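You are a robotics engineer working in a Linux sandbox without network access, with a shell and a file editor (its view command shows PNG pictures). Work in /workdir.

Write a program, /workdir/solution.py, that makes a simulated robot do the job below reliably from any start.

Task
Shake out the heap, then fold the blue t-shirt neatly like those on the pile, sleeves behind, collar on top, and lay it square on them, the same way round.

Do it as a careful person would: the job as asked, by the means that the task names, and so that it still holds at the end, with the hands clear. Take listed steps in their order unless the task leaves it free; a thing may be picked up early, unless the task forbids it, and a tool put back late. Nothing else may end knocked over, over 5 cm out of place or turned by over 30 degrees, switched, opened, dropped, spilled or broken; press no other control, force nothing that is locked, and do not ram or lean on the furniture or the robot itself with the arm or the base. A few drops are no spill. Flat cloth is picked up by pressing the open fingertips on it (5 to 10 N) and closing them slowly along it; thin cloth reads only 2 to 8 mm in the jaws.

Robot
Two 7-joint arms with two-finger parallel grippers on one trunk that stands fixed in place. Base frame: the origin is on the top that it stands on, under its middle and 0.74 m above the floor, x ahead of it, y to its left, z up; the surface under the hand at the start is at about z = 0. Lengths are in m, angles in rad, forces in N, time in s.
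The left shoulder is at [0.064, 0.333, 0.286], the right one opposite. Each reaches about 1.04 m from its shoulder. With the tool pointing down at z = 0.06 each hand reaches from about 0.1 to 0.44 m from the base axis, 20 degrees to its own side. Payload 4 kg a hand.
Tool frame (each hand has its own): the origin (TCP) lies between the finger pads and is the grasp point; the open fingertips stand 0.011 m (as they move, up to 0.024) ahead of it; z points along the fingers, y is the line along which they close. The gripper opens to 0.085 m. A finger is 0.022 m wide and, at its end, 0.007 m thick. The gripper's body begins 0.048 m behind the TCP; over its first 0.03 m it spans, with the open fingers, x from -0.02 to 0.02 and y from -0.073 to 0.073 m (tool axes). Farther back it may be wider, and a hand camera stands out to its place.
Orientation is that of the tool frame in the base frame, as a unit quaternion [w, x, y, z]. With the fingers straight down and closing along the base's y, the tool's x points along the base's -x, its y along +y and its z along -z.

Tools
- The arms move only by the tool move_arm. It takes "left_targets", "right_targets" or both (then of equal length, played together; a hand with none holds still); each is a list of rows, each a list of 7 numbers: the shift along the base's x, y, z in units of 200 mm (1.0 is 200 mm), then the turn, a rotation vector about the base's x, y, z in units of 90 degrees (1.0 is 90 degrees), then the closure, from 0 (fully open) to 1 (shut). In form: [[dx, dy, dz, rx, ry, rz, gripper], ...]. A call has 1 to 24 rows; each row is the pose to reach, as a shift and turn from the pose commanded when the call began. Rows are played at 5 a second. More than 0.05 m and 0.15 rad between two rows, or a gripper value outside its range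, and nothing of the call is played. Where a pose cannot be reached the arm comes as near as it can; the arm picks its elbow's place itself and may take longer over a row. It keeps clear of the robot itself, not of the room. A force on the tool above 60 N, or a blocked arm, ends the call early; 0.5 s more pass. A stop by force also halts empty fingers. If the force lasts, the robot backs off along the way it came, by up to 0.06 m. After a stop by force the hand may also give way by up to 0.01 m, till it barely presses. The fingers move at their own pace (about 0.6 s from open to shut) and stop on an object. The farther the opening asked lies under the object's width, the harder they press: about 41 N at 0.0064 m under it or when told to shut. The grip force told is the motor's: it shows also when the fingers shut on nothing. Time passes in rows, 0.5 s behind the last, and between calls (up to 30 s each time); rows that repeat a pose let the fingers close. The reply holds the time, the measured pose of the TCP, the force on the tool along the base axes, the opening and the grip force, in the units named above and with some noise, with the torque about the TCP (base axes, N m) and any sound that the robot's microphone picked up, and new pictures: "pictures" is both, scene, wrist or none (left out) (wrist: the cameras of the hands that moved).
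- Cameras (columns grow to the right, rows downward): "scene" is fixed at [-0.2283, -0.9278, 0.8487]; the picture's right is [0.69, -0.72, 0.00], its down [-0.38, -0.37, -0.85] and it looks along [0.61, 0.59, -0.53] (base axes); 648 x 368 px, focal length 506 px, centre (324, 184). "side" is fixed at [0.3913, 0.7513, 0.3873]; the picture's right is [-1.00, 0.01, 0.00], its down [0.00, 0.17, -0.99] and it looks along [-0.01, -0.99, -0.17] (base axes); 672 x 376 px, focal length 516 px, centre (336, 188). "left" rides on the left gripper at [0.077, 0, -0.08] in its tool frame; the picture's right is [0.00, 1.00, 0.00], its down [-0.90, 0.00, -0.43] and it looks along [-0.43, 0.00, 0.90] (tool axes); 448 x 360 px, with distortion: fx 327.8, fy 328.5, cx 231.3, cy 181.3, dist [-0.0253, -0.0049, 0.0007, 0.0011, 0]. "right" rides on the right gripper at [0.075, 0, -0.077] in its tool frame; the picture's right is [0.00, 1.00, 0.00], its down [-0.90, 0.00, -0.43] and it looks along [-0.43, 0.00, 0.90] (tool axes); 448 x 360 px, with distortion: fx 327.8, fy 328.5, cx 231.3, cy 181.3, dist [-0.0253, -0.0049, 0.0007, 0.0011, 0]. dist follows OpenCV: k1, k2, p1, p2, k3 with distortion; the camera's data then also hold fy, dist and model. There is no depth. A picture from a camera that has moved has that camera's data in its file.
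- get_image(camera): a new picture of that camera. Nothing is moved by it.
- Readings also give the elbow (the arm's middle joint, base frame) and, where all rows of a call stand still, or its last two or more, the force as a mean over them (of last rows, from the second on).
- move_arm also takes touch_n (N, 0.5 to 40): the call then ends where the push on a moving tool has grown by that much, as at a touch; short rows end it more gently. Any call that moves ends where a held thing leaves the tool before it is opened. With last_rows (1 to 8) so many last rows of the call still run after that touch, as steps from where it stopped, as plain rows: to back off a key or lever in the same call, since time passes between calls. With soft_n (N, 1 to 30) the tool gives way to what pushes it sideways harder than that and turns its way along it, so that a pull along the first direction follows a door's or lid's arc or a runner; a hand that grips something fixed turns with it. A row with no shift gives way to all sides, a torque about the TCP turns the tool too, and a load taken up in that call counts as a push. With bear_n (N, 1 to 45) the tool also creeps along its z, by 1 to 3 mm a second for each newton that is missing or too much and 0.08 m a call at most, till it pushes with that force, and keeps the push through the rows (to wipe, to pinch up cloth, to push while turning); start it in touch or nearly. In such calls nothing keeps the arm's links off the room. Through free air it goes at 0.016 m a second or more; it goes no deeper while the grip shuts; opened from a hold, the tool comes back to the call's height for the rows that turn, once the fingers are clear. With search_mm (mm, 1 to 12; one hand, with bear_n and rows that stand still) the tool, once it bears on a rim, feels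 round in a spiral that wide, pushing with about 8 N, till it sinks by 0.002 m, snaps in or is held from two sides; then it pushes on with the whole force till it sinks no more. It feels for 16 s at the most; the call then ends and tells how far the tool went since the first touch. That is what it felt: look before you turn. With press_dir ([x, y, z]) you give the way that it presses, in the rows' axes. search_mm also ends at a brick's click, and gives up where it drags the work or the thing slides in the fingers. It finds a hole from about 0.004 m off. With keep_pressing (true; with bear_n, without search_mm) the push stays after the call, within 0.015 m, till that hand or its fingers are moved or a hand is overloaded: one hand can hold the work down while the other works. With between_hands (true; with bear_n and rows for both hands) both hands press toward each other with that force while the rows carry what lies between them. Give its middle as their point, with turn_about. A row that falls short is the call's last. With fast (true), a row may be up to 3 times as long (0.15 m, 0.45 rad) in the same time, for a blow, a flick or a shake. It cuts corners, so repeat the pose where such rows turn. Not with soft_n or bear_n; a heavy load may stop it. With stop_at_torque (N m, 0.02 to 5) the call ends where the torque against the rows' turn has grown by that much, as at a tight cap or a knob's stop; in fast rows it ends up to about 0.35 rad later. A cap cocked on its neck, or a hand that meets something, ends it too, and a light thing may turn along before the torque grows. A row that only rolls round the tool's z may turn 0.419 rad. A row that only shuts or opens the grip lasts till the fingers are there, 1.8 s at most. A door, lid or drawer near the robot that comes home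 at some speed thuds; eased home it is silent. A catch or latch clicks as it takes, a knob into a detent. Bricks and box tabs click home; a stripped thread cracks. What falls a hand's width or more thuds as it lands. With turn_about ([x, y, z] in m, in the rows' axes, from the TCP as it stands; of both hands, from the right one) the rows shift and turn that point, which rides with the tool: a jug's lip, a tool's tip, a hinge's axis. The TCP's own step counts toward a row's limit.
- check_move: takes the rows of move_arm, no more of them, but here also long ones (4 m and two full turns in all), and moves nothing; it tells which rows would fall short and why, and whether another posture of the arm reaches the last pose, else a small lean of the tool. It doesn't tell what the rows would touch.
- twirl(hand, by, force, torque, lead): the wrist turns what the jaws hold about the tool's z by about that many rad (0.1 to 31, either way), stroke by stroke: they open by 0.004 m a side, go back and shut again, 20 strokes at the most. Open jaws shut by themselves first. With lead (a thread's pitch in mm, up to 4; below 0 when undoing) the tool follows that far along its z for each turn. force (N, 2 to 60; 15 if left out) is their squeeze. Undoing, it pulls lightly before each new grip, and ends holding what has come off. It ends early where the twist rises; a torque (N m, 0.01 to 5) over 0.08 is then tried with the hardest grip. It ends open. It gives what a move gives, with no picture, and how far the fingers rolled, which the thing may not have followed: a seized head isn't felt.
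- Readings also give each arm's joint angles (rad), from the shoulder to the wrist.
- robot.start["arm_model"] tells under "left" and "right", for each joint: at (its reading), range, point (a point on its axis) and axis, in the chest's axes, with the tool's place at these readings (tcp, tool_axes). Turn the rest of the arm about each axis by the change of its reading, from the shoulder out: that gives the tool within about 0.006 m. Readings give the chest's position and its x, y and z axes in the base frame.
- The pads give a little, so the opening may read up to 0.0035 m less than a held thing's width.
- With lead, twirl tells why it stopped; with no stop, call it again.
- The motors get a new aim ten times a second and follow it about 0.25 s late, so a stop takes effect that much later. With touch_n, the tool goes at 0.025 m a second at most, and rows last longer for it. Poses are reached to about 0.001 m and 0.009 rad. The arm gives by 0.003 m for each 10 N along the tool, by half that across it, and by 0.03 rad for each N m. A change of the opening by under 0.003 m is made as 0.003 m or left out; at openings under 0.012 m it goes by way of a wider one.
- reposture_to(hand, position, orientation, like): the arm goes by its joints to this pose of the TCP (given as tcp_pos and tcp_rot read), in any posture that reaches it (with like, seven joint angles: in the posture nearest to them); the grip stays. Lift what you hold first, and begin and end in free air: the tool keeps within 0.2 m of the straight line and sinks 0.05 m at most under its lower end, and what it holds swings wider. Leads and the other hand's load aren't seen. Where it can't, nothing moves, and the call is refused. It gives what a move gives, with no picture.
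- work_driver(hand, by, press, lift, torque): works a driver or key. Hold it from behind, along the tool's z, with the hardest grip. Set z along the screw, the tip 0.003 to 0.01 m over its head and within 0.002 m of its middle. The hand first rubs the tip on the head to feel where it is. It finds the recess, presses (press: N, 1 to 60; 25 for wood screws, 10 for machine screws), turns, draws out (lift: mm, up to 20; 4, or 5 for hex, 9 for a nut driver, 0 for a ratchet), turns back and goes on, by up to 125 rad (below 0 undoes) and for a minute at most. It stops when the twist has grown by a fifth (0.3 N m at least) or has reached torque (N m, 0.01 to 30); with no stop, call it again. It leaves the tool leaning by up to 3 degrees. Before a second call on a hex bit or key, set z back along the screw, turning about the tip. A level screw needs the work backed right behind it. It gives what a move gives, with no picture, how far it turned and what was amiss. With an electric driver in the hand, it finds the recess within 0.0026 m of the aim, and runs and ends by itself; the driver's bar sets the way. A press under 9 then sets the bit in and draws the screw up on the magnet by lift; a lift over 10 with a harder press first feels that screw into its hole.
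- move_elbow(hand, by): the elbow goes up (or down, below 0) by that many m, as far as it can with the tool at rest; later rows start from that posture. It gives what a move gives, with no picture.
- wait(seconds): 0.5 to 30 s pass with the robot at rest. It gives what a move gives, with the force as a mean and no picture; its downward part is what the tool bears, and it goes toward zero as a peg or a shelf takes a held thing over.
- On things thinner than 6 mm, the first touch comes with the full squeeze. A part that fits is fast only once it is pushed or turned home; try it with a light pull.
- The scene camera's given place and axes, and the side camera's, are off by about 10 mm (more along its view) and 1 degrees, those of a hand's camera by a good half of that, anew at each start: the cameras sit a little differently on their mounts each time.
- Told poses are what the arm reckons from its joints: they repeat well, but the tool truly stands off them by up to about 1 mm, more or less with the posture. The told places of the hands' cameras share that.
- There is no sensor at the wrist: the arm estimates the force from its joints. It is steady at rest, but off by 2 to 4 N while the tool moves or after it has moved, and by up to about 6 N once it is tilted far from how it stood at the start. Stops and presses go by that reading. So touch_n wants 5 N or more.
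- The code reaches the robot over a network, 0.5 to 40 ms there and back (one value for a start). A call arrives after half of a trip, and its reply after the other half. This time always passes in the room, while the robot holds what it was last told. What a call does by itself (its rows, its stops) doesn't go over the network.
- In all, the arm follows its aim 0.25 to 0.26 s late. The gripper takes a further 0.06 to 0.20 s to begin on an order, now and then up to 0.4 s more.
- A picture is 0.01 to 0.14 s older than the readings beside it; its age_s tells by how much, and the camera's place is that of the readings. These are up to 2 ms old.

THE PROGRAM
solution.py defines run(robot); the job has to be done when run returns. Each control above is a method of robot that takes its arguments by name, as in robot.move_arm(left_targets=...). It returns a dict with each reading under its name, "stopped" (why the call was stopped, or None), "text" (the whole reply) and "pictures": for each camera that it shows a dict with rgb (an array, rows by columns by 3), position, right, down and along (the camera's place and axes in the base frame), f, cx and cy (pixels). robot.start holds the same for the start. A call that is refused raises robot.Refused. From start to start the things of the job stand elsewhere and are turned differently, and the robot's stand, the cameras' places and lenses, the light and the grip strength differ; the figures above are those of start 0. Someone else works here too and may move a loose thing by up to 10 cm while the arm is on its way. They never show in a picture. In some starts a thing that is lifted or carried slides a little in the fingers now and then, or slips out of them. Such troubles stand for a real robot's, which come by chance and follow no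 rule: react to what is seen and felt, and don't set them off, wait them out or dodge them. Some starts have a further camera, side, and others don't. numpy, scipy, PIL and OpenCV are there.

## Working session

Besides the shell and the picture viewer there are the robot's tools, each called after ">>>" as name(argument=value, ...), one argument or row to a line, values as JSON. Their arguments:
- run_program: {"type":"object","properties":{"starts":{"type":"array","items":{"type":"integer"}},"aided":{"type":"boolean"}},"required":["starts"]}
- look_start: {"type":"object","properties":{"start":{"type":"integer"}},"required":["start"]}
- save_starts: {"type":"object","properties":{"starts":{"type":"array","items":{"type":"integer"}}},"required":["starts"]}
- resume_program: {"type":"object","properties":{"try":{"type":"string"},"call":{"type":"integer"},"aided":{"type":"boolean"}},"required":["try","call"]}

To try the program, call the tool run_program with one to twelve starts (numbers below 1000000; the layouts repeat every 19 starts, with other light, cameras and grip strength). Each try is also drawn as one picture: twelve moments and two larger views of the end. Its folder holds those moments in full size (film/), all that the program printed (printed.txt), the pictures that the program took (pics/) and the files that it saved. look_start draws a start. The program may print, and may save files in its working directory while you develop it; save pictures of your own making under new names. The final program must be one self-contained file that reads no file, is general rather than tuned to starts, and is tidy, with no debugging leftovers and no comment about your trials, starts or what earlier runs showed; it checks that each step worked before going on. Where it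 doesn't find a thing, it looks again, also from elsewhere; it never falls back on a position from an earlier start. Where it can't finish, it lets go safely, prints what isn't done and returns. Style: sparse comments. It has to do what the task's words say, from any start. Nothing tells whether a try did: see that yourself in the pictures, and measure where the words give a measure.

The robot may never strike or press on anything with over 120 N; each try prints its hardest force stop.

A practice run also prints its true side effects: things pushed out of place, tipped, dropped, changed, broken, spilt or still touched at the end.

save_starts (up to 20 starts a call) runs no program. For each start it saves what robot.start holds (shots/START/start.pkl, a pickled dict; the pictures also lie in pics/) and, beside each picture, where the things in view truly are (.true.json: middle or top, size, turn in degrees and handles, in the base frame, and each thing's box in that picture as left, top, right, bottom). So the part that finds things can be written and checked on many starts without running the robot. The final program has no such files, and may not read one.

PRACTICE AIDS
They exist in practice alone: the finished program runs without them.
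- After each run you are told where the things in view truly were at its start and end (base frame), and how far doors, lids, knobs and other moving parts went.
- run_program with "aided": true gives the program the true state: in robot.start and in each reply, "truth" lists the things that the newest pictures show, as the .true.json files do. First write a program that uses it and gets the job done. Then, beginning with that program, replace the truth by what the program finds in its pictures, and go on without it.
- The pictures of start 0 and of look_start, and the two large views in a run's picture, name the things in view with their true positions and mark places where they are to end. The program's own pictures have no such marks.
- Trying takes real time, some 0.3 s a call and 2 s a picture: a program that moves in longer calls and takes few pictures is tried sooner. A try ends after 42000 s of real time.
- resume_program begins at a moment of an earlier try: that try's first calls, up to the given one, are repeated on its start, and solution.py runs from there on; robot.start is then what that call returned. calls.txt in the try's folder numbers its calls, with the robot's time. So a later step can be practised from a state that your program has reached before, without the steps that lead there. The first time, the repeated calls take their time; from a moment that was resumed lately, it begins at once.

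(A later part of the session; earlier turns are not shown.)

```bash
cd /workdir && cat src/00_head.py src/20_arms.py
```

```text
"""Shake out a heaped t-shirt, fold it and lay it on the pile."""
import contextlib
import itertools
from dataclasses import dataclass

import cv2
import numpy as np
from scipy import ndimage, optimize
from scipy.spatial.transform import Rotation

HANDS = ('left', 'right')
DEG = np.pi / 180


class GiveUp(Exception):
    """The job cannot be finished."""


class Blocked(Exception):
    """A move cannot be planned, or was stopped on its way."""


class Unreachable(Blocked):
    """The hands cannot follow the way that the cloth must go."""


class Mishap(Exception):
    """The shirt is no longer as the work needs it."""


    """A step was not begun, and can be tried after a new look."""


def other(hand):
    return HANDS[1 - HANDS.index(hand)]


def unit(angle):
    return np.stack([np.cos(angle), np.sin(angle)], -1)


def across(v):
    return np.stack([-v[..., 1], v[..., 0]], -1)


def bearing(v):
    return np.arctan2(v[..., 1], v[..., 0])


def wrap(angle):
    return (angle + np.pi) % (2 * np.pi) - np.pi


def length(v):
    return np.linalg.norm(v, axis=-1)


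def direction(v):
    return v / np.maximum(length(v), 1e-9)[..., None]


def dot(a, b):
    return (a * b).sum(-1)


def at_height(xy, z):
    xy = np.asarray(xy, float)
    return np.concatenate([xy, np.broadcast_to(z, xy.shape[:-1])[..., None]], -1)

# ---------------------------------------------------------------- arms
# A pose is [x, y, z, yaw, pitch, roll, opening]. The place is that of the fingertips, yaw is the
# bearing of the camera's side of the hand, and pitch leans the wrist toward that side.

WIDEST = 0.085
HAND_SPHERES = np.array([
    [0, 0, -0.26, 0.047], [0, 0, -0.21, 0.047], [0, 0, -0.16, 0.047], [0.055, 0, -0.16, 0.033],
    [0, 0, -0.11, 0.042], [0.083, 0, -0.09, 0.028], [-0.05, 0, -0.1, 0.022],
    [0, 0.038, -0.06, 0.026], [0, -0.038, -0.06, 0.026], [0, 0.008, -0.005, 0.014], [0, -0.008, -0.005, 0.014]])
SPREAD = np.array([0, 0, 0, 0, 0, 0, 0, 0.12, -0.12, 0.5, -0.5])
RADII = np.concatenate([[0.06, 0.065, 0.075, 0.065, 0.055, 0.055], HAND_SPHERES[:, 3]])
MARGIN = 0.012
SWAY = 0.02 * (np.arange(len(RADII)) == 2)
JOINT_MARGINS = np.array([0.04, 0.1, 1.7, 0, 0.1, 0.08, 0.28])
SWINGS = np.outer([0, 0.2, -0.2, 0.45, -0.45, 0.75, -0.75], [1, 0, 1, 0, 0, 0, 0])
TOLERABLE, AIRBORNE = 4.0, 0.095
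TILTS = np.vstack([[0, 0], 14 * DEG * unit(np.arange(4) * 90 * DEG), 28 * DEG * unit(np.arange(8) * 45 * DEG)])


def tip_length(opening):
    return 0.024 - 0.013 * (opening / WIDEST) ** 2.6


def tool_axes(pose):
    cy, cp, cr = np.moveaxis(np.cos(pose[..., 3:6]), -1, 0)
    sy, sp, sr = np.moveaxis(np.sin(pose[..., 3:6]), -1, 0)
    return np.stack([cy * cp, sy * cp, -sp,
                     sy * cr - cy * sp * sr, -sy * sp * sr - cy * cr, -cp * sr,
                     -cy * sp * cr - sy * sr, cy * sr - sy * sp * cr, -cp * cr], -1).reshape(cy.shape + (3, 3))


def tool_point(pose):
    return pose[..., :3] - tip_length(pose[..., 6:]) * tool_axes(pose)[..., 2, :]


def make_poses(xy, z, closing, lean=(0.0, 0.0), opening=0.0):
    """Poses whose jaws close along the bearing `closing`, the wrist leaning along the vector `lean`."""
    xy, lean = np.asarray(xy, float), np.asarray(lean, float)
    yaw = np.asarray(closing) + np.pi / 2
    parts = xy[..., 0], xy[..., 1], z, yaw, dot(lean, unit(yaw)), dot(lean, unit(np.asarray(closing))), opening
    return np.stack(np.broadcast_arrays(*parts), -1)


def raised(pose, by, opening=None):
    pose = pose + np.multiply.outer(by, np.eye(7)[2])
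    if opening is not None:
        pose[..., 6] = opening
    return pose


def lowest(path):
    return path[:, 2] < path[:, 2].min() + 0.005


def efforts(path):
    """How many plain rows each step of a path takes."""
    turns = Rotation.from_matrix(tool_axes(path))
    return np.maximum(length(np.diff(tool_point(path), axis=0)) / 0.047, (turns[1:].inv() * turns[:-1]).magnitude() / 0.142)


def subdivide(steps):
    """Moments along a path, counted in its poses, that cut each step into so many parts, rounded up."""
    return np.concatenate([k + np.arange(1, n + 1) / n for k, n in enumerate(np.ceil(steps + 1e-6))])


def blend(clock, count):
    """The weights that give the poses of a path at such moments."""
    return np.maximum(1 - np.abs(np.subtract.outer(clock, np.arange(count))), 0)


def excess(value):
    return (np.maximum(value, 0) / 0.003) ** 2


def soften(strain):
    return 2 * np.sqrt(strain + 1) - 2


class Arm:
    """One arm, reckoned with its elbow up unless the elbow's place is given."""

    def __init__(self, start, hand):
        model, chest, origin = start['arm_model'][hand], np.array(start['chest axes']), start['chest position']
        self.at, self.limits = np.array(model['at']), np.array(model['range'])[:, 1]
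        self.points, self.axes = model['point'] @ chest + origin, direction(model['axis'] @ chest)
        self.tcp, self.tool = model['tcp'] @ chest + origin, model['tool_axes'] @ chest
        self.base, self.sense = self.points[0, :2], np.sign(self.axes[0, 2])
        self.shoulder = np.append(self.base, self.points[1, 2])
        self.upper, self.fore, self.hand = length(np.diff([*self.points[1::2], self.tcp], axis=0))

    def skeleton(self, pose):
        axes = tool_axes(pose)
        tcp = pose[..., :3] - tip_length(pose[..., 6:]) * axes[..., 2, :]
        wrist = tcp - self.hand * axes[..., 2, :]
        span = length(wrist - self.shoulder)[..., None]
        along = (wrist - self.shoulder) / span
        out = np.minimum((span ** 2 + self.upper ** 2 - self.fore ** 2) / (2 * span), self.upper)
        up = direction(np.eye(3)[2] - along * along[..., 2:])
        return axes, tcp, wrist, self.shoulder + out * along + np.sqrt(self.upper ** 2 - out ** 2) * up

    def azimuth(self, pose):
        return bearing(self.skeleton(pose)[2][..., :2] - self.base)

    def body(self, pose, elbow=None):
        """Centres of the spheres that cover the arm, and how far it is beyond its joints' limits."""
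        axes, tcp, wrist, highest = self.skeleton(pose)
        elbow = highest if elbow is None else elbow
        local = HAND_SPHERES[:, :3] + (SPREAD * pose[..., 6:])[..., None] * np.eye(3)[1]
        links = [elbow + k * (self.shoulder - elbow) for k in (0.55, 0.25)] + \
                [elbow + k * (wrist - elbow) for k in (0, 0.33, 0.66, 1)]
        hand = np.broadcast_to(tcp[..., None, :] + local @ axes, (*elbow.shape[:-1], len(HAND_SPHERES), 3))
        centres = np.concatenate([np.stack(links, -2), hand], -2)
        span, azimuth = length(wrist - self.shoulder), bearing(wrist[..., :2] - self.base)
        bend = np.arccos(np.clip(dot(direction(wrist - elbow), axes[..., 2, :]), -1, 1))
        beyond = (0.262 - span, span - (self.upper + self.fore - 0.02), 0.16 - length(wrist[..., :2] - self.base),
                  0.1 * (bend - self.limits[5] + 0.1), 0.1 * (np.abs(azimuth) - self.limits[0] + 0.04),
                  0.1 * (np.abs(pose[..., 3] - azimuth) - self.limits[6] + 0.4))
        return centres, sum(map(excess, beyond))

    def joints(self, pose):
        axes, _, wrist, elbow = self.skeleton(pose)
        azimuth = self.azimuth(pose)
        upper, fore = (np.arctan2(v[:2] @ unit(azimuth), v[2]) for v in (elbow - self.shoulder, wrist - elbow))
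        x, _, z = Rotation.from_euler('ZY', [azimuth, fore]).inv().apply(axes)
        twist = wrap(2 * bearing(z)) / 2
        bend = np.arctan2(z[:2] @ unit(twist), z[2])
        spin = -bearing(-Rotation.from_euler('ZY', [twist, bend]).inv().apply(x))
        spin = pose[3] - azimuth + wrap(spin - pose[3] + azimuth)
        return np.array([self.sense * azimuth, upper, 0, wrap(fore - upper), -self.sense * twist, bend, self.sense * spin])

    def follow(self, joints, poses):
        """Joint angles and elbows along a path, from several postures; the robot takes the least joint motion."""
        angles, elbows = [], []
        for goal, axes in zip(tool_point(poses).repeat(2, 0), tool_axes(poses).repeat(2, 0)):
            turn, shift, pivots, spins = np.tile(np.eye(3), (len(joints), 1, 1)), 0, [], []
            for point, axis, change in zip(self.points, self.axes, (joints - self.at).T):
                pivots.append(turn @ point + shift)
                spins.append(turn @ axis)
                turn = turn @ Rotation.from_rotvec(np.outer(change, axis)).as_matrix()
                shift = pivots[-1] - turn @ point
            tcp = turn @ self.tcp + shift
            jacobian = np.concatenate([np.cross(spins, tcp - pivots), spins], -1).swapaxes(0, 1)
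            miss = np.hstack([goal - tcp, np.cross(self.tool @ turn.swapaxes(1, 2), axes).sum(1) / 2])
            pull = np.linalg.solve(jacobian.swapaxes(1, 2) @ jacobian + 1e-4 * np.eye(6), miss[..., None])
            joints = joints + np.clip(jacobian @ pull, -0.4, 0.4)[..., 0]
            angles.append(joints)
            elbows.append(pivots[3])
        return np.stack(angles[1::2], 1), np.stack(elbows[1::2], 1)

    def untwisted(self, poses):
        return poses - np.eye(7)[3] * 2 * np.pi * np.round(np.mean(poses[..., 3] - self.azimuth(poses)) / (2 * np.pi))

    def polar(self, pose):
        offset, azimuth = pose[:2] - self.base, self.azimuth(pose)
        return np.array([azimuth + wrap(bearing(offset) - azimuth), length(offset), *pose[2:]])

    def cartesian(self, polar):
        return np.concatenate([self.base + polar[..., 1:2] * unit(polar[..., 0]), polar[..., 2:]], -1)


@dataclass
class Plan:
    paths: np.ndarray
    hands: tuple
    strain: float
    cost: float

    def part(self, frames):
        return {hand: self.paths[HANDS.index(hand), frames] for hand in self.hands}


class Planner:
    """Keeps the arms off the wall, the things on the table and each other."""

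    def __init__(self, start):
        self.arms = {hand: Arm(start, hand) for hand in HANDS}
        self.wall = None
        # Upright cylinders [x, y, radius, top]: the arms' columns, then the mast between them.
        self.posts = np.array([[*arm.base, 0.057, 0.34] for arm in self.arms.values()] +
                              [[0, 0, 0.052, 0.06], [0.045, 0, 0.04, 0.11], [-0.025, 0, 0.04, 0.25], [-0.085, 0, 0.055, 1.0]])
        self.rest = {}

    def alone(self, hand, poses, elbows=None):
        centres, strain = self.arms[hand].body(poses, elbows)
        radii = RADII + MARGIN
        strain = strain + excess(centres[..., :2] @ self.wall[0] + radii + SWAY - self.wall[1]).sum(-1)
        strain = strain + excess(RADII[6:-2] + 0.005 - centres[..., 6:-2, 2]).sum(-1)
        x, y, z = np.moveaxis(centres[..., 2:, None, :], -1, 0)
        beside = np.hypot(x - self.posts[:, 0], y - self.posts[:, 1]) - self.posts[:, 2]
        gaps = np.maximum(beside, z - self.posts[:, 3]).min(-1)
        return centres, strain + excess(np.minimum(radii[2:], 0.057) - gaps).sum(-1)

    def together(self, paths, elbows=(None, None)):
        (left, first), (right, second) = map(self.alone, HANDS, paths, elbows)
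        squares = dot(left, left)[..., None] + dot(right, right)[..., None, :] - 2 * left @ np.swapaxes(right, -1, -2)
        gaps = np.sqrt(np.maximum(squares, 0)) - RADII - RADII[:, None]
        return first + second + excess(MARGIN + 0.008 - gaps).sum((-1, -2))

    def rehearse(self, paths, postures):
        """How much worse than planned each pose turns out, for each pair of first postures."""
        troubles, elbows = [], []
        for arm, path, joints in zip(self.arms.values(), paths, postures):
            angles, elbow = arm.follow(joints, path)
            beyond = np.delete(np.abs(angles) - arm.limits + JOINT_MARGINS, 3, -1)
            troubles.append(excess(0.1 * beyond).sum(-1) + excess(length(elbow - arm.skeleton(path)[3]) - 0.12))
            elbows.append(elbow)
        strain = self.together(paths, (elbows[0][:, None], elbows[1])) + troubles[0][:, None] + troubles[1]
        return np.maximum(soften(strain) - soften(self.together(paths)) - 2, 0)

    def relax(self, paths, hands, give=12 * DEG, stiffness=4.0):
        """Turn and lean the hands till they keep clear; where the fingertips press, both stay level."""
        slack = np.zeros(paths.shape)
        for k in map(HANDS.index, hands):
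            slack[k, :, 3:6] = 12 * DEG, give, 12 * DEG
            slack[k, lowest(paths[k]), 3:6] = 8 * DEG, 0.8 * give, 0
        free = np.argwhere(slack.any(1))
        probes = np.zeros((2, len(free) + 1, 1, 7))
        probes[free[:, 0], np.arange(len(free)) + 1, 0, free[:, 1]] = 1e-5
        scale = slack / np.maximum(slack.max(1, keepdims=True), 1e-9)
        mix = blend(np.append(0, subdivide(length(np.diff(paths[..., :3], axis=1)).max(0) / 0.07)), paths.shape[1])

        def cost(flat):
            bends = flat.reshape(slack.shape)
            strains = self.together((mix @ (paths + bends * slack))[:, None] + probes)
            slope = np.zeros(slack.shape)
            slope[free[:, 0], :, free[:, 1]] = (strains[1:] - strains[0]) @ mix / 1e-5
            steps = np.diff(bends * scale, axis=1)
            slope = slope * slack + 2 * bends - 2 * stiffness * scale * np.diff(steps, axis=1, prepend=0, append=0)
            return strains[0].sum() + (bends ** 2).sum() + stiffness * (steps ** 2).sum(), slope.ravel()

        result = optimize.minimize(cost, np.zeros(slack.size), jac=True, method='L-BFGS-B',
                                   options=dict(maxfun=90, ftol=1e-4))
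        paths = paths + result.x.reshape(slack.shape) * slack
        return Plan(paths, tuple(hands), self.together(mix @ paths).max(), result.fun / paths.shape[1])

    def grips(self, hand, track):
        """The two ways round in which a hand can follow a track."""
        flipped = track * [1, 1, 1, 1, -1, -1, 1] + np.eye(7)[3] * np.pi
        return np.array([self.arms[hand].untwisted(poses) for poses in (track, flipped)])

    def sketch(self, tracks, hands=None):
        """Ways to share one or two tracks between the hands, as (rough cost, paths, hands), best first."""
        frames = np.arange(len(tracks[0]))
        tilts = np.zeros((len(TILTS), 1, len(frames), 7))
        tilts[..., 4:6] = TILTS[:, None, None]
        tilts[:, :, lowest(tracks[0]), 5] = 0
        ways = {}
        for hand in hands or HANDS:
            poses = np.concatenate([self.grips(hand, track) for track in tracks])
            price = dot(tilts, tilts) / (12 * DEG) ** 2
            best = (soften(self.alone(hand, poses + tilts)[1]) + price).argmin(0)
            ways[hand] = list(zip(poses, poses + tilts[best, 0, frames], price[best, 0, frames].mean(1)))
        options = []
        for chosen in [hands] if hands else itertools.permutations(HANDS, len(tracks)):
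            lists = [ways[hand][2 * chosen.index(hand):][:2] if hand in chosen else
                     [(np.tile(self.rest[hand], (len(frames), 1)),) * 2 + (0,)] for hand in HANDS]
            options += [(*map(np.array, zip(*pair)), chosen) for pair in itertools.product(*lists)]
        strains = soften(self.together(np.stack([option[1] for option in options], 1))).mean(1)
        return sorted(((strain + prices.sum(), paths, chosen)
                       for strain, (paths, _, prices, chosen) in zip(strains, options)), key=lambda option: option[0])

    def plan(self, tracks, hands=None, tries=3):
        """The best paths along one or two tracks."""
        plans = []
        for _, paths, chosen in self.sketch(tracks, hands)[:tries]:
            plans.append(self.relax(paths, chosen))
            if plans[-1].cost < 0.3:
                break
        return min(plans, key=lambda plan: plan.cost)

    def amend(self, plan, tracks):
        """The same grips, taken through other places."""
        paths = plan.paths.copy()
        for hand, poses in zip(plan.hands, tracks):
            paths[HANDS.index(hand), :, :3] = poses[:, :3]
        return self.relax(paths, plan.hands)

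    def tuck(self, plan, least=8 * DEG):
        """After the pinch both hands lean farther outward by the same angle; that rolls the cloth's sides in."""
        paths = plan.paths.copy()
        outward = np.sign(dot(unit(paths[:, 1, 3]), paths[:, 1, :2] - paths[::-1, 1, :2]))[:, None]
        rolls = outward * (paths[..., 4] - paths[:, 1:2, 4])
        rolls[:, 4:] = np.maximum(rolls[:, 4:], least)
        rolls[:, TOP:] = rolls[:, LAY].max()
        paths[..., 4] = paths[:, 1:2, 4] + outward * rolls
        return self.relax(paths, plan.hands, give=4 * DEG)

    def route(self, starts, ends):
        """A way through free air for both hands, from random trees grown at its two ends."""
        arms, random = list(self.arms.values()), np.random.default_rng(0)
        first, last = (np.array([arm.polar(pose) for arm, pose in zip(arms, pair)]) for pair in (starts, ends))
        allowed = TOLERABLE / 2 + 1.5 * self.together(np.stack([starts, ends], 1)).max()

        def poses(states):
            return np.array([arm.cartesian(states[..., k, :]) for k, arm in enumerate(arms)])

        def far(a, b):
            return length((a - b) * [0.5, 1, 1, 0.2, 0.35, 0.35, 0]).max(-1)

        def free(a, b):
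            return self.together(poses(np.linspace(a, b, 32))).max(0) < allowed

        def extent(way):
            return sum(map(far, way, way[1:]))

        trees, ways = ([[first]], [[last]]), [[first, last]] if free(first, last) else []
        for spread in np.linspace(0.3, 1.3, 50):
            if len(ways) > 25 or ways and min(map(extent, ways)) < (1 + spread) * far(first, last) + 0.1:
                break
            shares = np.clip(random.uniform(-0.5, 1.5, (80, 2, 1)) + random.normal(0, spread / 4, (80, 2, 7)), 0, 1)
            vias = first + shares * (last - first) + spread * random.normal(0, [0.35, 0.08, 0.06, 0.4, 0.2, 0.2, 0], (80, 2, 7))
            vias[..., 2] = np.maximum(vias[..., 2], np.minimum(first, last)[:, 2])
            vias = vias[(self.together(poses(vias)) < TOLERABLE / 4) & (vias[..., 1] > 0.12).all(1)][:40]
            if not len(vias):
                continue
            links = []
            for tree in trees:
                tips = np.array([chain[-1] for chain in tree])
                nearest = far(vias[:, None], tips).argmin(1)
                links.append([tree[k] + [via] if good else None for k, via, good in zip(nearest, vias, free(tips[nearest], vias))])
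                tree.extend(filter(None, links[-1]))
            ways += [out + back[-2::-1] for out, back in zip(*links) if out and back]
        if not ways:
            raise Blocked('no free way')
        way = min(ways, key=extent)
        return poses(np.concatenate([np.linspace(a, b, int(far(a, b) / 0.01) + 2)[1:] for a, b in zip(way, way[1:])]))

    def choose_rests(self, work):
        """Poses in which each hand waits, out of the camera's sight of the work."""
        for hand, arm in self.arms.items():
            toward = bearing(work - arm.base)
            turn, radius, z, pitch = (a.ravel() for a in np.meshgrid(
                np.arange(-70, 71, 10) * DEG, (0.22, 0.27, 0.32), (0.25, 0.33, 0.41), (-0.3, 0, 0.3)))
            xy = arm.base + radius[:, None] * unit(toward + turn)
            poses = np.column_stack([xy, z, toward + turn, pitch, 0 * z, 0 * z])
            centres, strain = self.alone(hand, poses)
            nearness = np.maximum(0.46 - 0.4 * np.minimum(centres[..., 2], 0.5) - length(centres[..., :2] - work), 0).max(-1)
            room = np.maximum((centres[..., :2] @ self.wall[0] + RADII).max(-1) + 0.05 - self.wall[1], 0)
            between = np.maximum(0.42 - length(xy - self.arms[other(hand)].base), 0)
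            self.rest[hand] = poses[np.argmin(strain + 30 * (nearness + room + between) + 2 * np.abs(turn) + np.abs(pitch) - 3 * radius)]


class Body:
    """Drives the robot and keeps the poses that it was last told."""

    def __init__(self, robot):
        self.robot, self.reading = robot, robot.start
        self.planner = Planner(robot.start)
        self.pose, self.pinching = {}, set()
        for hand, arm in self.planner.arms.items():
            yaw = bearing(robot.start[hand + '_tcp_pos'][:2] - arm.base) + arm.sense * self.joints(hand)[6]
            self.pose[hand] = self.measured(hand, yaw, self.width(hand))

    def joints(self, hand):
        return np.array(self.reading[hand + '_joint angles'])

    def width(self, hand):
        return float(np.clip(self.reading[hand + '_grip_width'], 0, WIDEST))

    def measured(self, hand, near_yaw, opening):
        turn = Rotation.from_quat(np.roll(self.reading[hand + '_tcp_rot'], -1))
        tips = self.reading[hand + '_tcp_pos'] + turn.apply([0, 0, tip_length(opening)])
        yaw, pitch, roll = (turn * Rotation.from_euler('x', np.pi)).as_euler('ZYX')
        return np.array([*tips, near_yaw + wrap(yaw - near_yaw), pitch, roll, opening])

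    def play(self, paths, **options):
        """Move hands through poses, together; tell why they stopped, if they did."""
        try:
            self.move(paths, **options)
        except Blocked as reason:
            return str(reason)
        return None

    def move(self, paths, fast=False, smooth=False, patience=2, **options):
        paths = {hand: np.vstack([self.pose[hand], path]) for hand, path in paths.items()}
        steps = np.max([efforts(path) for path in paths.values()], 0) / (3 if fast else 1) + 1e-6
        if smooth:
            total = np.append(0, np.cumsum(steps))
            clock = np.interp(np.linspace(0, total[-1], int(total[-1] * 1.02) + 2)[1:], total, np.arange(len(total)))
        else:
            clock = subdivide(steps * 1.02)
        rows = {hand: blend(clock, len(path)) @ path for hand, path in paths.items()}
        while rows:
            count = self.safe_rows({hand: poses[:24] for hand, poses in rows.items()})
            targets = {hand + '_targets': self.targets(hand, poses[:count]) for hand, poses in rows.items()}
            self.reading = self.robot.move_arm(**targets, **options, **({'fast': True} if fast else {}))
            stopped, short = self.reading['stopped'], 'out of reach' in self.reading['text']
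            for hand, poses in rows.items():
                aim = poses[count - 1]
                self.pose[hand] = self.measured(hand, aim[3], aim[6]) if stopped or short else aim
            if stopped:
                raise Blocked(stopped)
            if short:
                done = np.argmin(sum(length(poses[:count, :4] - self.pose[hand][:4]) for hand, poses in rows.items()))
                self.catch_up({hand: poses[done:] for hand, poses in rows.items()}, patience, **options)
                return
            rows = {hand: poses[count:] for hand, poses in rows.items() if count < len(poses)}

    def catch_up(self, rows, patience, **options):
        """After a pose that fell short, bring the elbows up and go on."""
        if patience:
            for hand, arm in self.planner.arms.items():
                if self.pose[hand][2] > AIRBORNE:
                    self.reposture(hand, arm.joints(self.pose[hand]))
                else:
                    self.reading = self.robot.move_elbow(hand=hand, by=0.2)
            self.move(rows, patience=patience - 1, **options)
        elif max(length(poses[-1, :3] - self.pose[hand][:3]) for hand, poses in rows.items()) > 0.012:
            raise Blocked('a pose is out of reach')

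    def safe_rows(self, rows):
        """The elbows wander as the hands move: set them if need be, and tell how many rows can go after that."""
        count = max(map(len, rows.values()))
        paths = np.array([rows.get(hand, [self.pose[hand]] * count) for hand in HANDS])
        airborne = np.all([poses[:, 2] > AIRBORNE for poses in rows.values()], 0)
        stops = [k for k in range(3, count) if airborne[k - 1]] + [count]
        for attempt in range(3):
            trouble = self.planner.rehearse(paths, [self.joints(hand)[None] for hand in HANDS])[0, 0]
            if attempt == 2 or not trouble[:stops[0]].any() or not self.swing_elbows(paths, stops[0]):
                return max((stop for stop in stops if not trouble[:stop].any()), default=stops[0])

    def swing_elbows(self, paths, stop):
        """Take the postures from which the paths keep clearest, above all till the stop; tell if any changed."""
        postures = []
        for hand, arm in self.planner.arms.items():
            pose = self.pose[hand]
            swung = arm.follow(arm.joints(pose) + SWINGS, np.array([pose] * 3))[0][:, -1]
            postures.append(np.vstack([self.joints(hand), *swung[:len(swung) * (pose[2] > AIRBORNE)]]))
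        trouble = self.planner.rehearse(paths, postures)
        left, right = (np.append(0, 1 + np.abs(SWINGS[:len(joints) - 1, 0])) for joints in postures)
        costs = trouble[..., :stop].sum(-1) + 0.15 * (trouble > 0).sum(-1) + left[:, None] + right
        best = np.unravel_index(costs.argmin(), costs.shape)
        for hand, joints, k in zip(HANDS, postures, best):
            if k:
                self.reposture(hand, joints[k])
        return any(best)

    def reposture(self, hand, joints):
        """Swing an elbow with the hand where it is, in small steps if it holds cloth."""
        pose, now = self.pose[hand], self.joints(hand)
        steps = 1 + int(np.abs(joints - now).max() / 0.6) * (hand in self.pinching)
        quaternion = np.roll(Rotation.from_matrix(tool_axes(pose).T).as_quat(), 1).tolist()
        with contextlib.suppress(self.robot.Refused):
            for like in np.linspace(now, joints, steps + 1)[1:].tolist():
                self.reading = self.robot.reposture_to(hand=hand, position=tool_point(pose).tolist(),
                                                       orientation=quaternion, like=like)
                if self.reading['stopped']:
                    self.pose[hand] = self.measured(hand, pose[3], pose[6])
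                    raise Blocked(self.reading['stopped'])

    def targets(self, hand, poses):
        turns = Rotation.from_matrix(np.swapaxes(tool_axes(poses), 1, 2) @ tool_axes(self.pose[hand]))
        return np.column_stack([(tool_point(poses) - tool_point(self.pose[hand])) / 0.2,
                                turns.as_rotvec() / (np.pi / 2), np.clip(1 - poses[:, 6] / WIDEST, 0, 1)]).tolist()

    def travel(self, goals):
        """Go through free air; a hand with no goal goes to its rest."""
        starts = np.array([self.pose[hand] for hand in HANDS])
        ends = np.array([goals.get(hand, self.planner.rest[hand]) for hand in HANDS])
        self.move(dict(zip(HANDS, self.planner.route(starts, ends))), smooth=True)

    def holds(self, hand):
        return hand in self.pinching and self.pose[hand][6] == 0 and self.width(hand) > 0.0012

    def pinch(self, plan):
        """From above the cloth, press the open fingertips on it and close them along it."""
        paths = plan.part([1, 1, 2])
        for poses in paths.values():
            poses[2, 3:6] = poses[0, 3:6]
            poses[:, 2] += np.array([0.018, 0, 0]) + 0.009 * abs(np.sin(poses[0, 4]))
        self.move({hand: poses[:2] for hand, poses in paths.items()})
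        self.pinching |= set(paths)
        self.move({hand: poses[2] for hand, poses in paths.items()})

    def release(self, ends):
        """Open the fingers, draw back along them and rise; `ends` gives the opened and the risen pose."""
        opening, leaving = {}, {}
        for hand, (opened, risen) in ends.items():
            held = self.pose[hand].copy()
            opened = np.concatenate([opened[:3], held[3:6], opened[6:]])
            held[2] = opened[2] = opened[2] + opened[6] / 2 * abs(np.sin(held[5])) + 0.009 * abs(np.sin(held[4]))
            opening[hand] = np.linspace(held, opened, 3)
            leaving[hand] = [raised(opened - np.append(0.03 * tool_axes(opened)[2], np.zeros(4)), 0.01), risen]
        self.play(opening)
        self.pinching -= set(ends)
        self.play(leaving)
```

```bash
cd /workdir && cat src/10_view.py src/15_cloth.py src/30_eye.py
```

```text
# ---------------------------------------------------------------- pictures

class Grid:
    """A raster over the table: columns along x, rows along y."""

    def __init__(self, low, high, cell):
        self.low, self.cell = np.asarray(low, float), cell
        self.shape = tuple(np.ceil((np.asarray(high) - low) / cell).astype(int)[::-1])
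        rows, columns = np.indices(self.shape)
        self.xy = self.low + cell * np.stack([columns, rows], -1)

    @classmethod
    def around(cls, centre, radius, cell):
        return cls(np.asarray(centre) - radius, np.asarray(centre) + radius, cell)

    def pixel(self, xy):
        return (np.asarray(xy) - self.low) / self.cell

    def place(self, pixel):
        return self.low + self.cell * np.asarray(pixel, float)

    def read(self, image, xy, outside=0.0):
        pixel = self.pixel(xy)
        flat = pixel.reshape(-1, 2).T[::-1]
        values = ndimage.map_coordinates(image, flat, output=float, order=1, cval=outside)
        return values.reshape(pixel.shape[:-1])

    def fill(self, *polygons):
        image = np.zeros(self.shape, np.uint8)
        for polygon in polygons:
            cv2.fillPoly(image, [np.round(self.pixel(polygon) * 8).astype(np.int32)], 1, shift=3)
        return image > 0

    def distance(self, mask):
        """Signed distance to the mask in metres, negative inside it."""
        outer, inner = (cv2.distanceTransform(m.astype(np.uint8), cv2.DIST_L2, 5) for m in (~mask, mask))
        return np.clip((outer - inner + np.where(mask, 0.5, -0.5)) * self.cell, -1, 1)


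def blueness(rgb):
    return (0.5 * (rgb[..., 1] + rgb[..., 2]) - rgb[..., 0]) / (rgb.max(-1) + 12.0)


def white_balance(picture):
    """Gains that take a camera's colour cast out: the least blue of what it sees is the beige table."""
    rgb = cv2.GaussianBlur(np.asarray(picture['rgb']), (0, 0), 2).reshape(-1, 3).astype(float)
    level = rgb.max(-1)
    rgb = rgb[(level >= 0.5 * np.percentile(level, 75)) & (level <= max(250, np.percentile(level, 30)))]
    ranked = rgb[blueness(rgb).argsort()]
    table = np.median(ranked[len(rgb) // 10:4 * len(rgb) // 10], axis=0) + 1
    return np.array([1.06, 1.0, 0.88]) * table[1] / table


class View:
    """A picture with its camera."""

    def __init__(self, picture, gains=1.0):
        self.rgb = (np.asarray(picture['rgb']) * gains).astype(np.float32)
        self.told = (np.array(picture['position'], float),
                     np.array([picture[k] for k in ('right', 'down', 'along')], float))
        self.position, self.axes = self.told
        self.focal = np.array([picture['f'], picture.get('fy', picture['f'])])
        self.centre = np.array([picture['cx'], picture['cy']])
        self.dist = np.array(picture.get('dist', np.zeros(5)), float)
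        self.clear = np.ones(self.rgb.shape[:2], np.uint8)

    def correct(self, mount):
        """Apply a shift and turn of the camera on its mount."""
        position, axes = self.told
        self.position = position + mount[:3] @ axes
        self.axes = Rotation.from_rotvec(mount[3:6]).as_matrix() @ axes
        return self

    def project(self, points):
        local = (points - self.position) @ self.axes.T
        depth = np.maximum(local[..., 2], 1e-3)
        x, y = np.clip(local[..., 0] / depth, -1.5, 1.5), np.clip(local[..., 1] / depth, -1.5, 1.5)
        k1, k2, p1, p2, k3 = self.dist
        r2 = x * x + y * y
        scale = 1 + r2 * (k1 + r2 * (k2 + r2 * k3))
        bent = np.stack([x * scale + 2 * p1 * x * y + p2 * (r2 + 2 * x * x),
                         y * scale + p1 * (r2 + 2 * y * y) + 2 * p2 * x * y], -1)
        return np.where(local[..., 2:] > 0.01, bent * self.focal + self.centre, -1e3)

    def rays(self, pixels):
        flat = ((np.asarray(pixels, float) - self.centre) / self.focal).reshape(-1, 1, 2)
        ideal = cv2.undistortPoints(flat, np.eye(3), self.dist).reshape(np.shape(pixels))
        return direction(at_height(ideal, 1.0) @ self.axes)

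    def hide_fingers(self):
        """Mask the dark fingers that reach in from the lower edge."""
        rgb = cv2.GaussianBlur(self.rgb, (0, 0), 1)
        level = np.percentile(rgb.max(-1), 75)
        dark = (rgb.max(-1) < 0.5 * level) & (rgb[..., 2] - rgb[..., 0] < 0.25 * rgb[..., 2] + 3)
        height, width = dark.shape
        dark[:int(0.55 * height)] = False
        for half in (slice(0, width // 2), slice(width // 2, width)):
            labels, _ = ndimage.label(cv2.morphologyEx(dark[:, half].astype(np.uint8), cv2.MORPH_OPEN,
                                                       np.ones((5, 5))))
            finger = np.isin(labels, labels[-1][labels[-1] > 0])
            if finger.any():
                hull = cv2.convexHull(np.argwhere(finger)[:, ::-1] + [half.start, 0])
                cv2.fillPoly(self.clear, [hull], 0)
        self.clear = cv2.erode(self.clear, np.ones((13, 13)))
        return self

    def hide_spheres(self, centres, radii):
        rays, offsets = self.rays(np.indices(self.clear.shape[::-1]).T), centres - self.position
        cosines = np.sqrt(np.maximum(1 - (radii / length(offsets)) ** 2, 0))
        self.clear[(rays @ direction(offsets).T > cosines).any(-1)] = 0
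        return self

    def from_above(self, grid, z=0.0):
        """The picture laid on the plane at height z, and where it is valid."""
        pixels = self.project(at_height(grid.xy, z)).astype(np.float32)
        image = cv2.remap(self.rgb, pixels, None, cv2.INTER_CUBIC, borderMode=cv2.BORDER_REPLICATE)
        return np.maximum(image, 0), cv2.remap(self.clear, pixels, None, cv2.INTER_NEAREST) > 0


def find_wall(views, bases):
    """The wall as (normal, offset): the longest dark line in the table's plane."""
    grid = Grid((-0.5, -1.0), (1.1, 1.0), 0.003)
    angles = np.arange(0, 360, 0.5) * DEG
    votes = np.zeros((len(angles), 400))
    for view in views:
        image, valid = view.from_above(grid)
        shade = np.log(image.mean(-1) + 5)
        depth = cv2.morphologyEx(cv2.GaussianBlur(shade, (0, 0), 0.7), cv2.MORPH_BLACKHAT, np.ones((7, 7)))
        usable = cv2.erode((valid & (blueness(image) < 0.15)).astype(np.uint8), np.ones((7, 7))) > 0
        line = usable & (depth > 0.06)
        weights, points = np.minimum(depth[line], 0.3), grid.xy[line]
        for k, normal in enumerate(unit(angles)):
            bins = np.clip(np.round(points @ normal / grid.cell).astype(int), 0, 399)
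            votes[k] += np.bincount(bins, weights, 400)
    votes[:, [0, -1]] = 0
    votes = ndimage.gaussian_filter1d(votes, 2, axis=1)
    offsets = np.arange(400) * grid.cell
    votes[offsets < (unit(angles) @ bases.T).max(1, keepdims=True) + 0.06] = 0
    k, j = np.unravel_index(votes.argmax(), votes.shape)
    return (unit(angles[k]), offsets[j]) if votes[k, j] > 5 else None

# ---------------------------------------------------------------- cloth in pictures

@dataclass
class Frame:
    """Coordinates on the table: v runs along the axis, toward the collar, and u to its left."""
    origin: np.ndarray
    axis: np.ndarray

    def at(self, u, v):
        return self.origin + np.multiply.outer(u, across(self.axis)) + np.multiply.outer(v, self.axis)

    def local(self, xy):
        return (xy - self.origin) @ np.array([across(self.axis), self.axis]).T

    def moved(self, u, v, turn=0.0):
        return Frame(self.at(u, v), unit(bearing(self.axis) + turn))


def detail(image):
    shade = np.log(image.mean(-1) + 8)
    return cv2.GaussianBlur(shade, (0, 0), 0.7) - cv2.GaussianBlur(shade, (0, 0), 7)


def shrunk(mask, cells):
    kernel = cv2.getStructuringElement(cv2.MORPH_ELLIPSE, (2 * cells + 1,) * 2)
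    return cv2.erode(mask.astype(np.uint8), kernel) > 0


def cloth_in(image, valid):
    blue = blueness(cv2.GaussianBlur(image, (0, 0), 0.6))
    split = 0.12
    for _ in range(3):
        cloth, rest = blue[valid & (blue > split)], blue[valid & (blue <= split)]
        if min(len(cloth), len(rest)) > 200:
            split = np.clip(0.55 * np.median(cloth) + 0.45 * np.median(rest), 0.05, 0.25)
    return valid & (blue > split)


def peak(scores):
    """The best score of a map and its place, to a part of a cell."""
    _, best, _, (x, y) = cv2.minMaxLoc(scores)
    if not (0 < x < scores.shape[1] - 1 and 0 < y < scores.shape[0] - 1):
        return -1.0, np.array([x, y], float)
    lines = scores[y, x - 1:x + 2], scores[y - 1:y + 2, x]
    return best, np.array([x, y]) + [0.5 * (a - c) / min(a - 2 * b + c, -1e-6) for a, b, c in lines]


class Spots:
    """Spots on the cloth that were found again in several pictures."""

    def __init__(self, views, centre, z, doubt, reach):
        self.views, self.z, self.trust = list(views), z, 0.0012 / doubt
        grid, half = Grid.around(centre, 0.2, 0.0012), 13
        reach = int(reach / grid.cell)
        layers = [view.from_above(grid, z) for view in views]
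        images = [detail(image) for image, _ in layers]
        inner = [shrunk(ndimage.binary_fill_holes(cloth_in(*layer)) & layer[1], half) for layer in layers]
        border = np.pad(np.ones(np.subtract(grid.shape, 2 * (half + reach + 1)), bool), half + reach + 1)
        first = np.argmax([mask.sum() for mask in inner])
        corners = cv2.goodFeaturesToTrack(images[first], 50, 0.01, 9, mask=(inner[first] & border).astype(np.uint8), blockSize=9)
        corners = np.zeros((0, 2), int) if corners is None else corners[:, 0].astype(int)
        places, found = np.zeros((len(corners), len(views), 2)), np.zeros((len(corners), len(views)))
        for (k, (x, y)), (j, image) in itertools.product(enumerate(corners), enumerate(images)):
            patch, window = (picture[y - r:y + r + 1, x - r:x + r + 1] for picture, r in ((images[first], half), (image, half + reach)))
            scores = cv2.matchTemplate(window, patch, cv2.TM_CCOEFF_NORMED)
            score, shift = peak(scores)
            places[k, j] = shift - reach + (x, y)
            rival = cv2.circle(scores, tuple(shift.round().astype(int)), 4, -1.0, -1).max()
            found[k, j] = score > max(0.6, rival + 0.08) and inner[j][int(places[k, j, 1]), int(places[k, j, 0])]
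        points = at_height(grid.place(places), z)[found.sum(1) > 1]
        self.found = found[found.sum(1) > 1]
        self.rays = np.stack([direction(points[:, j] - view.position) @ view.axes.T for j, view in enumerate(views)], 1)

    def meet(self, mount):
        """Where the rays to each spot meet, and by how much they miss it and it misses the likely height."""
        origins = np.array([view.correct(mount).position for view in self.views])
        rays = np.einsum('svi,vij->svj', self.rays, np.array([view.axes for view in self.views]))
        normal = self.found[..., None, None] * (np.eye(3) - rays[..., None] * rays[..., None, :])
        level = np.diag([0, 0, self.trust ** 2])
        points = np.linalg.solve(normal.sum(1) + level, (normal @ origins[..., None]).sum(1) + level[:, 2:] * self.z)
        misses = normal @ (points[:, None] - origins[..., None])
        return points[..., 0], np.append(misses, self.trust * (points[:, 2] - self.z))


def calibrate(bundles, mount):
    """The camera's shift and turn on its mount that make its pictures agree; its place along its view stays."""
    def misses(trial):
        meetings = [spots.meet(np.insert(trial, 2, mount[2])) for spots in bundles]
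        parts = [np.arcsinh(miss / 0.0012) / np.sqrt(len(points) + 10) for points, miss in meetings]
        return np.concatenate(parts + [trial / ([0.007] * 2 + [0.015] * 3)])

    return np.insert(optimize.least_squares(misses, np.delete(mount, 2), x_scale=0.005, max_nfev=30).x, 2, mount[2])


def trace(*lines, mirror=True):
    """Points (u, v) along the given lines and their mirror images."""
    points = np.concatenate([np.linspace(a, b, int(length(np.subtract(b, a)) / 0.008) + 1, endpoint=False)
                             for line in lines for a, b in zip(line, line[1:])])
    return np.vstack([points, points * [-1, 1]]) if mirror else points


class Shape:
    """The cloth that some pictures show, laid on the plane at height z."""

    def __init__(self, views, grid, z, newest=False):
        """Cloth is where no picture shows bare table; with `newest`, where the last one to see a place does not."""
        self.grid = grid
        self.seen, self.marks, bare, bright = np.zeros((4, *grid.shape), bool)
        for view in views:
            image, valid = view.from_above(grid, z)
            blue = cloth_in(image, valid)
            table = valid & ~ndimage.binary_fill_holes(blue)
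            self.seen |= valid
            self.marks |= valid & ~table & ~blue & (image[..., 0] > np.median(image[blue, 0] if blue.any() else 0))
            bare = bare & ~(newest & valid) | table
            if table.any():
                bright |= valid & (image.mean(-1) > 0.4 * np.median(image[table]))
        self.mask, self.dark = ndimage.binary_fill_holes(self.seen & ~bare), self.seen & ~bright

    def without(self, polygon):
        """Treat an area as unseen."""
        self.seen = self.seen & ~self.grid.fill(polygon)
        self.mask = self.mask & self.seen
        return self

    def patches(self, mask, least):
        labels, count = ndimage.label(~shrunk(~shrunk(mask, 2), 2))
        sizes = np.bincount(labels.ravel())[1:] * self.grid.cell ** 2
        return [ndimage.binary_fill_holes(labels == k + 1) for k in np.argsort(-sizes) if sizes[k] > least]

    def keep(self, patch):
        self.mask = self.mask & patch
        return self

    def single_out(self, near, least):
        """Keep only the patch of cloth that lies most about a place; tell if there is one."""
        patches = self.patches(self.mask, least)
        if patches:
            self.keep(max(patches, key=lambda patch: np.exp(-length(self.grid.xy[patch] - near) / 0.15).sum()))
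        return bool(patches)

    @property
    def points(self):
        return self.grid.xy[self.mask]

    @property
    def area(self):
        return self.mask.sum() * self.grid.cell ** 2

    def prints(self):
        """The middles of the bright parts of all prints that show."""
        marks = self.marks & shrunk(self.mask, 3)
        labels, count = ndimage.label(~shrunk(~marks, round(0.012 / self.grid.cell)))
        groups = [self.grid.xy[marks & (labels == k + 1)] for k in range(count)]
        return [np.median(spots, axis=0) for spots in groups if len(spots) * self.grid.cell ** 2 > 0.0003]

    def print_centre(self, near, radius):
        return next((centre for centre in self.prints() if length(centre - near) < radius), None)

    def fit(self, outline, near=None, around=None):
        """The frame in which an outline lies best on the cloth's edge, and the share of it that does."""
        distance, known = self.grid.distance(self.mask), shrunk(self.seen, 3).astype(np.float32)
        middle = outline.mean(0)
        u, v = (outline - middle).T

        def gaps(pose):
            axis = unit(pose[..., 2:])
            xy = pose[..., None, :2] + u[:, None] * across(axis) + v[:, None] * axis
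            return np.abs(self.grid.read(distance, xy)), self.grid.read(known, xy)

        def cost(pose, scale=0.003):
            gap, weight = gaps(pose)
            return (weight * np.log1p((gap / scale) ** 2) + (1 - weight) * 1.5).mean(-1)

        if near is None:
            step, depth = round(0.012 / self.grid.cell), np.hypot(u, v).min()
            centres = self.grid.xy[::step, ::step][np.abs(distance[::step, ::step] + depth - 0.005) < 0.022]
            centres = centres if around is None else centres[length(centres - around) < 0.05]
            seeds = np.array([[*centre, turn] for centre in centres for turn in np.arange(60) * 6 * DEG])
            if not len(seeds):
                return None, 0.0
            costs = cost(seeds, 0.008).reshape(-1, 4, 15).swapaxes(0, 1).reshape(4, -1)
            seeds = seeds.reshape(-1, 4, 15, 3).swapaxes(0, 1).reshape(4, -1, 3)[np.arange(4), costs.argmin(1)]
        else:
            shifts = itertools.product(*[np.arange(-5, 6) * 0.01] * 2, np.arange(-3, 4) * 4 * DEG)
            seeds = np.array([*near.at(*middle), bearing(near.axis)]) + list(shifts)
            seeds = seeds[[cost(seeds, 0.008).argmin()]]
        simplex = np.vstack([np.zeros(3), np.diag([0.005, 0.005, 0.04])])
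        pose = min((optimize.minimize(cost, seed, method='Nelder-Mead', options=dict(initial_simplex=seed + simplex))
                    for seed in seeds), key=lambda result: result.fun).x
        gap, weight = gaps(pose)
        return Frame(pose[:2], unit(pose[2])).moved(*-middle), np.mean(weight * (gap < 0.007)) / max(weight.mean(), 0.8)

    def oversize(self, outline, frame):
        """By what part the cloth looks larger than an outline that lies on its edge."""
        distance = self.grid.distance(self.mask)

        def gaps(change):
            return self.grid.read(distance, frame.moved(*change[:3]).at(*(outline * (1 + change[3])).T))

        return optimize.least_squares(gaps, np.zeros(4), loss='soft_l1', f_scale=0.002, x_scale=[1, 1, 10, 10]).x[3]

    def sides(self, frame, rows):
        """How far the cloth reaches to the left and to the right at each v."""
        u, v = frame.local(self.points).T
        bands = np.abs(v - np.asarray(rows)[:, None]) < 0.006
        return np.where(bands, u, -1).max(1), np.where(bands, -u, -1).max(1)

    def ends(self, frame, low, high):
        """The least and the greatest v of the cloth between two u."""
        u, v = frame.local(self.points).T
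        inside = v[(u > low) & (u < high)]
        return np.percentile(inside, [0.3, 99.7]) if len(inside) else np.zeros(2)
# ---------------------------------------------------------------- looking

class Eye:
    """The right hand's camera."""

    def __init__(self, body):
        self.body, self.mount, self.bundles = body, np.zeros(6), []
        pictures = body.robot.start['pictures']
        self.gains = {name: white_balance(picture) for name, picture in pictures.items()}
        self.lens = View(pictures['right'])
        axes = tool_axes(body.pose['right'])
        self.offset = axes @ (self.lens.position - tool_point(body.pose['right']))
        self.turn = self.lens.axes @ axes.T

    def view(self, picture, hand):
        """A hand's picture, without its fingers, the other arm and both columns."""
        body, second = self.body, other(hand)
        beside = body.planner.arms[second].body(body.pose[second], np.array(body.reading[second + '_elbow']))[0]
        columns = at_height(body.planner.posts[:2, :2].repeat(3, axis=0), [0.12, 0.2, 0.28] * 2)
        view = View(picture, self.gains[hand]).correct(self.mount * (hand == 'right'))
        return view.hide_fingers().hide_spheres(np.vstack([beside, columns]), np.append(RADII, [0.055] * 6))

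    def snap(self, hand='right'):
        return self.view(self.body.robot.get_image(camera=hand)['pictures'][hand], hand)

    def learn(self, views, centre, z, doubt):
        """Refine the camera's mount on cloth at about height z; tell the height found, if any."""
        spots = Spots(views, centre, z, doubt, reach=0.015 if self.bundles else 0.035)
        if len(spots.found) < 10:
            return None
        self.bundles.append(spots)
        return self.adjust()

    def adjust(self, ahead=0.0):
        """Refine the mount, with the camera so much farther along its view; tell the newest spots' height."""
        self.mount = calibrate(self.bundles, self.mount + ahead * np.eye(6)[2])
        return np.median(self.bundles[-1].meet(self.mount)[0][:, 2])

    def vantages(self, target, heights):
        """Poses within reach from which the target lies ahead of the fingers."""
        planner = self.body.planner
        yaw, pitch, roll, z, aim = (a.ravel() for a in np.meshgrid(
            np.arange(-180, 180, 15) * DEG, (-0.3, -0.1, 0.1, 0.3), (-0.25, 0, 0.25), heights, (0.1, 0.3)))
        poses = np.column_stack([0 * z, 0 * z, z, yaw, pitch, roll, z * 0 + WIDEST])
        ray = np.einsum('nj,nji->ni', at_height(np.column_stack([0 * aim, -aim]), 1.0) @ self.turn, tool_axes(poses))
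        camera = tool_point(poses) + self.offset @ tool_axes(poses)
        poses[:, :2] = target - (camera - ray * (camera[:, 2:] / ray[:, 2:]))[:, :2]
        azimuth = planner.arms['right'].azimuth(poses)
        poses[:, 3] = azimuth + wrap(yaw - azimuth)
        strain = planner.together((planner.rest['left'], poses))
        usable = strain < strain.min() + 0.5
        return poses[usable], -direction(ray)[usable, 2]

    def sees(self, poses, points):
        axes = tool_axes(poses)
        camera = tool_point(poses) + self.offset @ axes
        local = (at_height(points, 0.0) - camera[:, None]) @ np.swapaxes(self.turn @ axes, 1, 2)
        x, y = np.moveaxis(local[..., :2] / np.maximum(local[..., 2:], 1e-3), -1, 0)
        return (np.abs(x) < 0.62) & (y > -0.51) & ((y < 0.06) | (np.abs(x) < 0.19) & (y < 0.4))

    def look(self, points, heights=(0.36, 0.44), most=3, least=1, apart=0.0):
        """Pictures that together show all the points; the last may stand apart, to tell heights."""
        poses, steepness = self.vantages(points.mean(0), heights)
        cameras = tool_point(poses) + self.offset @ tool_axes(poses)
        seen, unseen, views = self.sees(poses, points), np.ones(len(points)), []
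        novelty, merit = np.ones(len(poses)), 0.8 * steepness - 0.2 * poses[:, 2]
        for _ in range(most + 2):
            if len(views) == most or len(views) >= least and not unseen.any():
                break
            score = merit + seen @ (unseen + 0.3) / len(points) + 0.3 * novelty
            if apart and len(views) == most - 1:
                score += np.minimum(length((cameras - views[0].position)[:, :2]) / apart, 1)
            k = np.argmax(score - 0.02 * np.abs(poses[:, 3] - self.body.pose['right'][3]))
            novelty = np.minimum(novelty, np.abs(wrap(poses[:, 3] - poses[k, 3])) / 2)
            try:
                self.body.travel({'right': poses[k]})
            except Blocked:
                merit[np.abs(poses[:, 3] - poses[k, 3]) < 0.6] -= 1
                continue
            views.append(self.snap())
            unseen *= ~seen[k]
        return views


def disc(centre, radius):
    points = Grid.around(centre, radius, radius / 6).xy.reshape(-1, 2) + radius / 12
    return points[length(points - centre) < radius]
```

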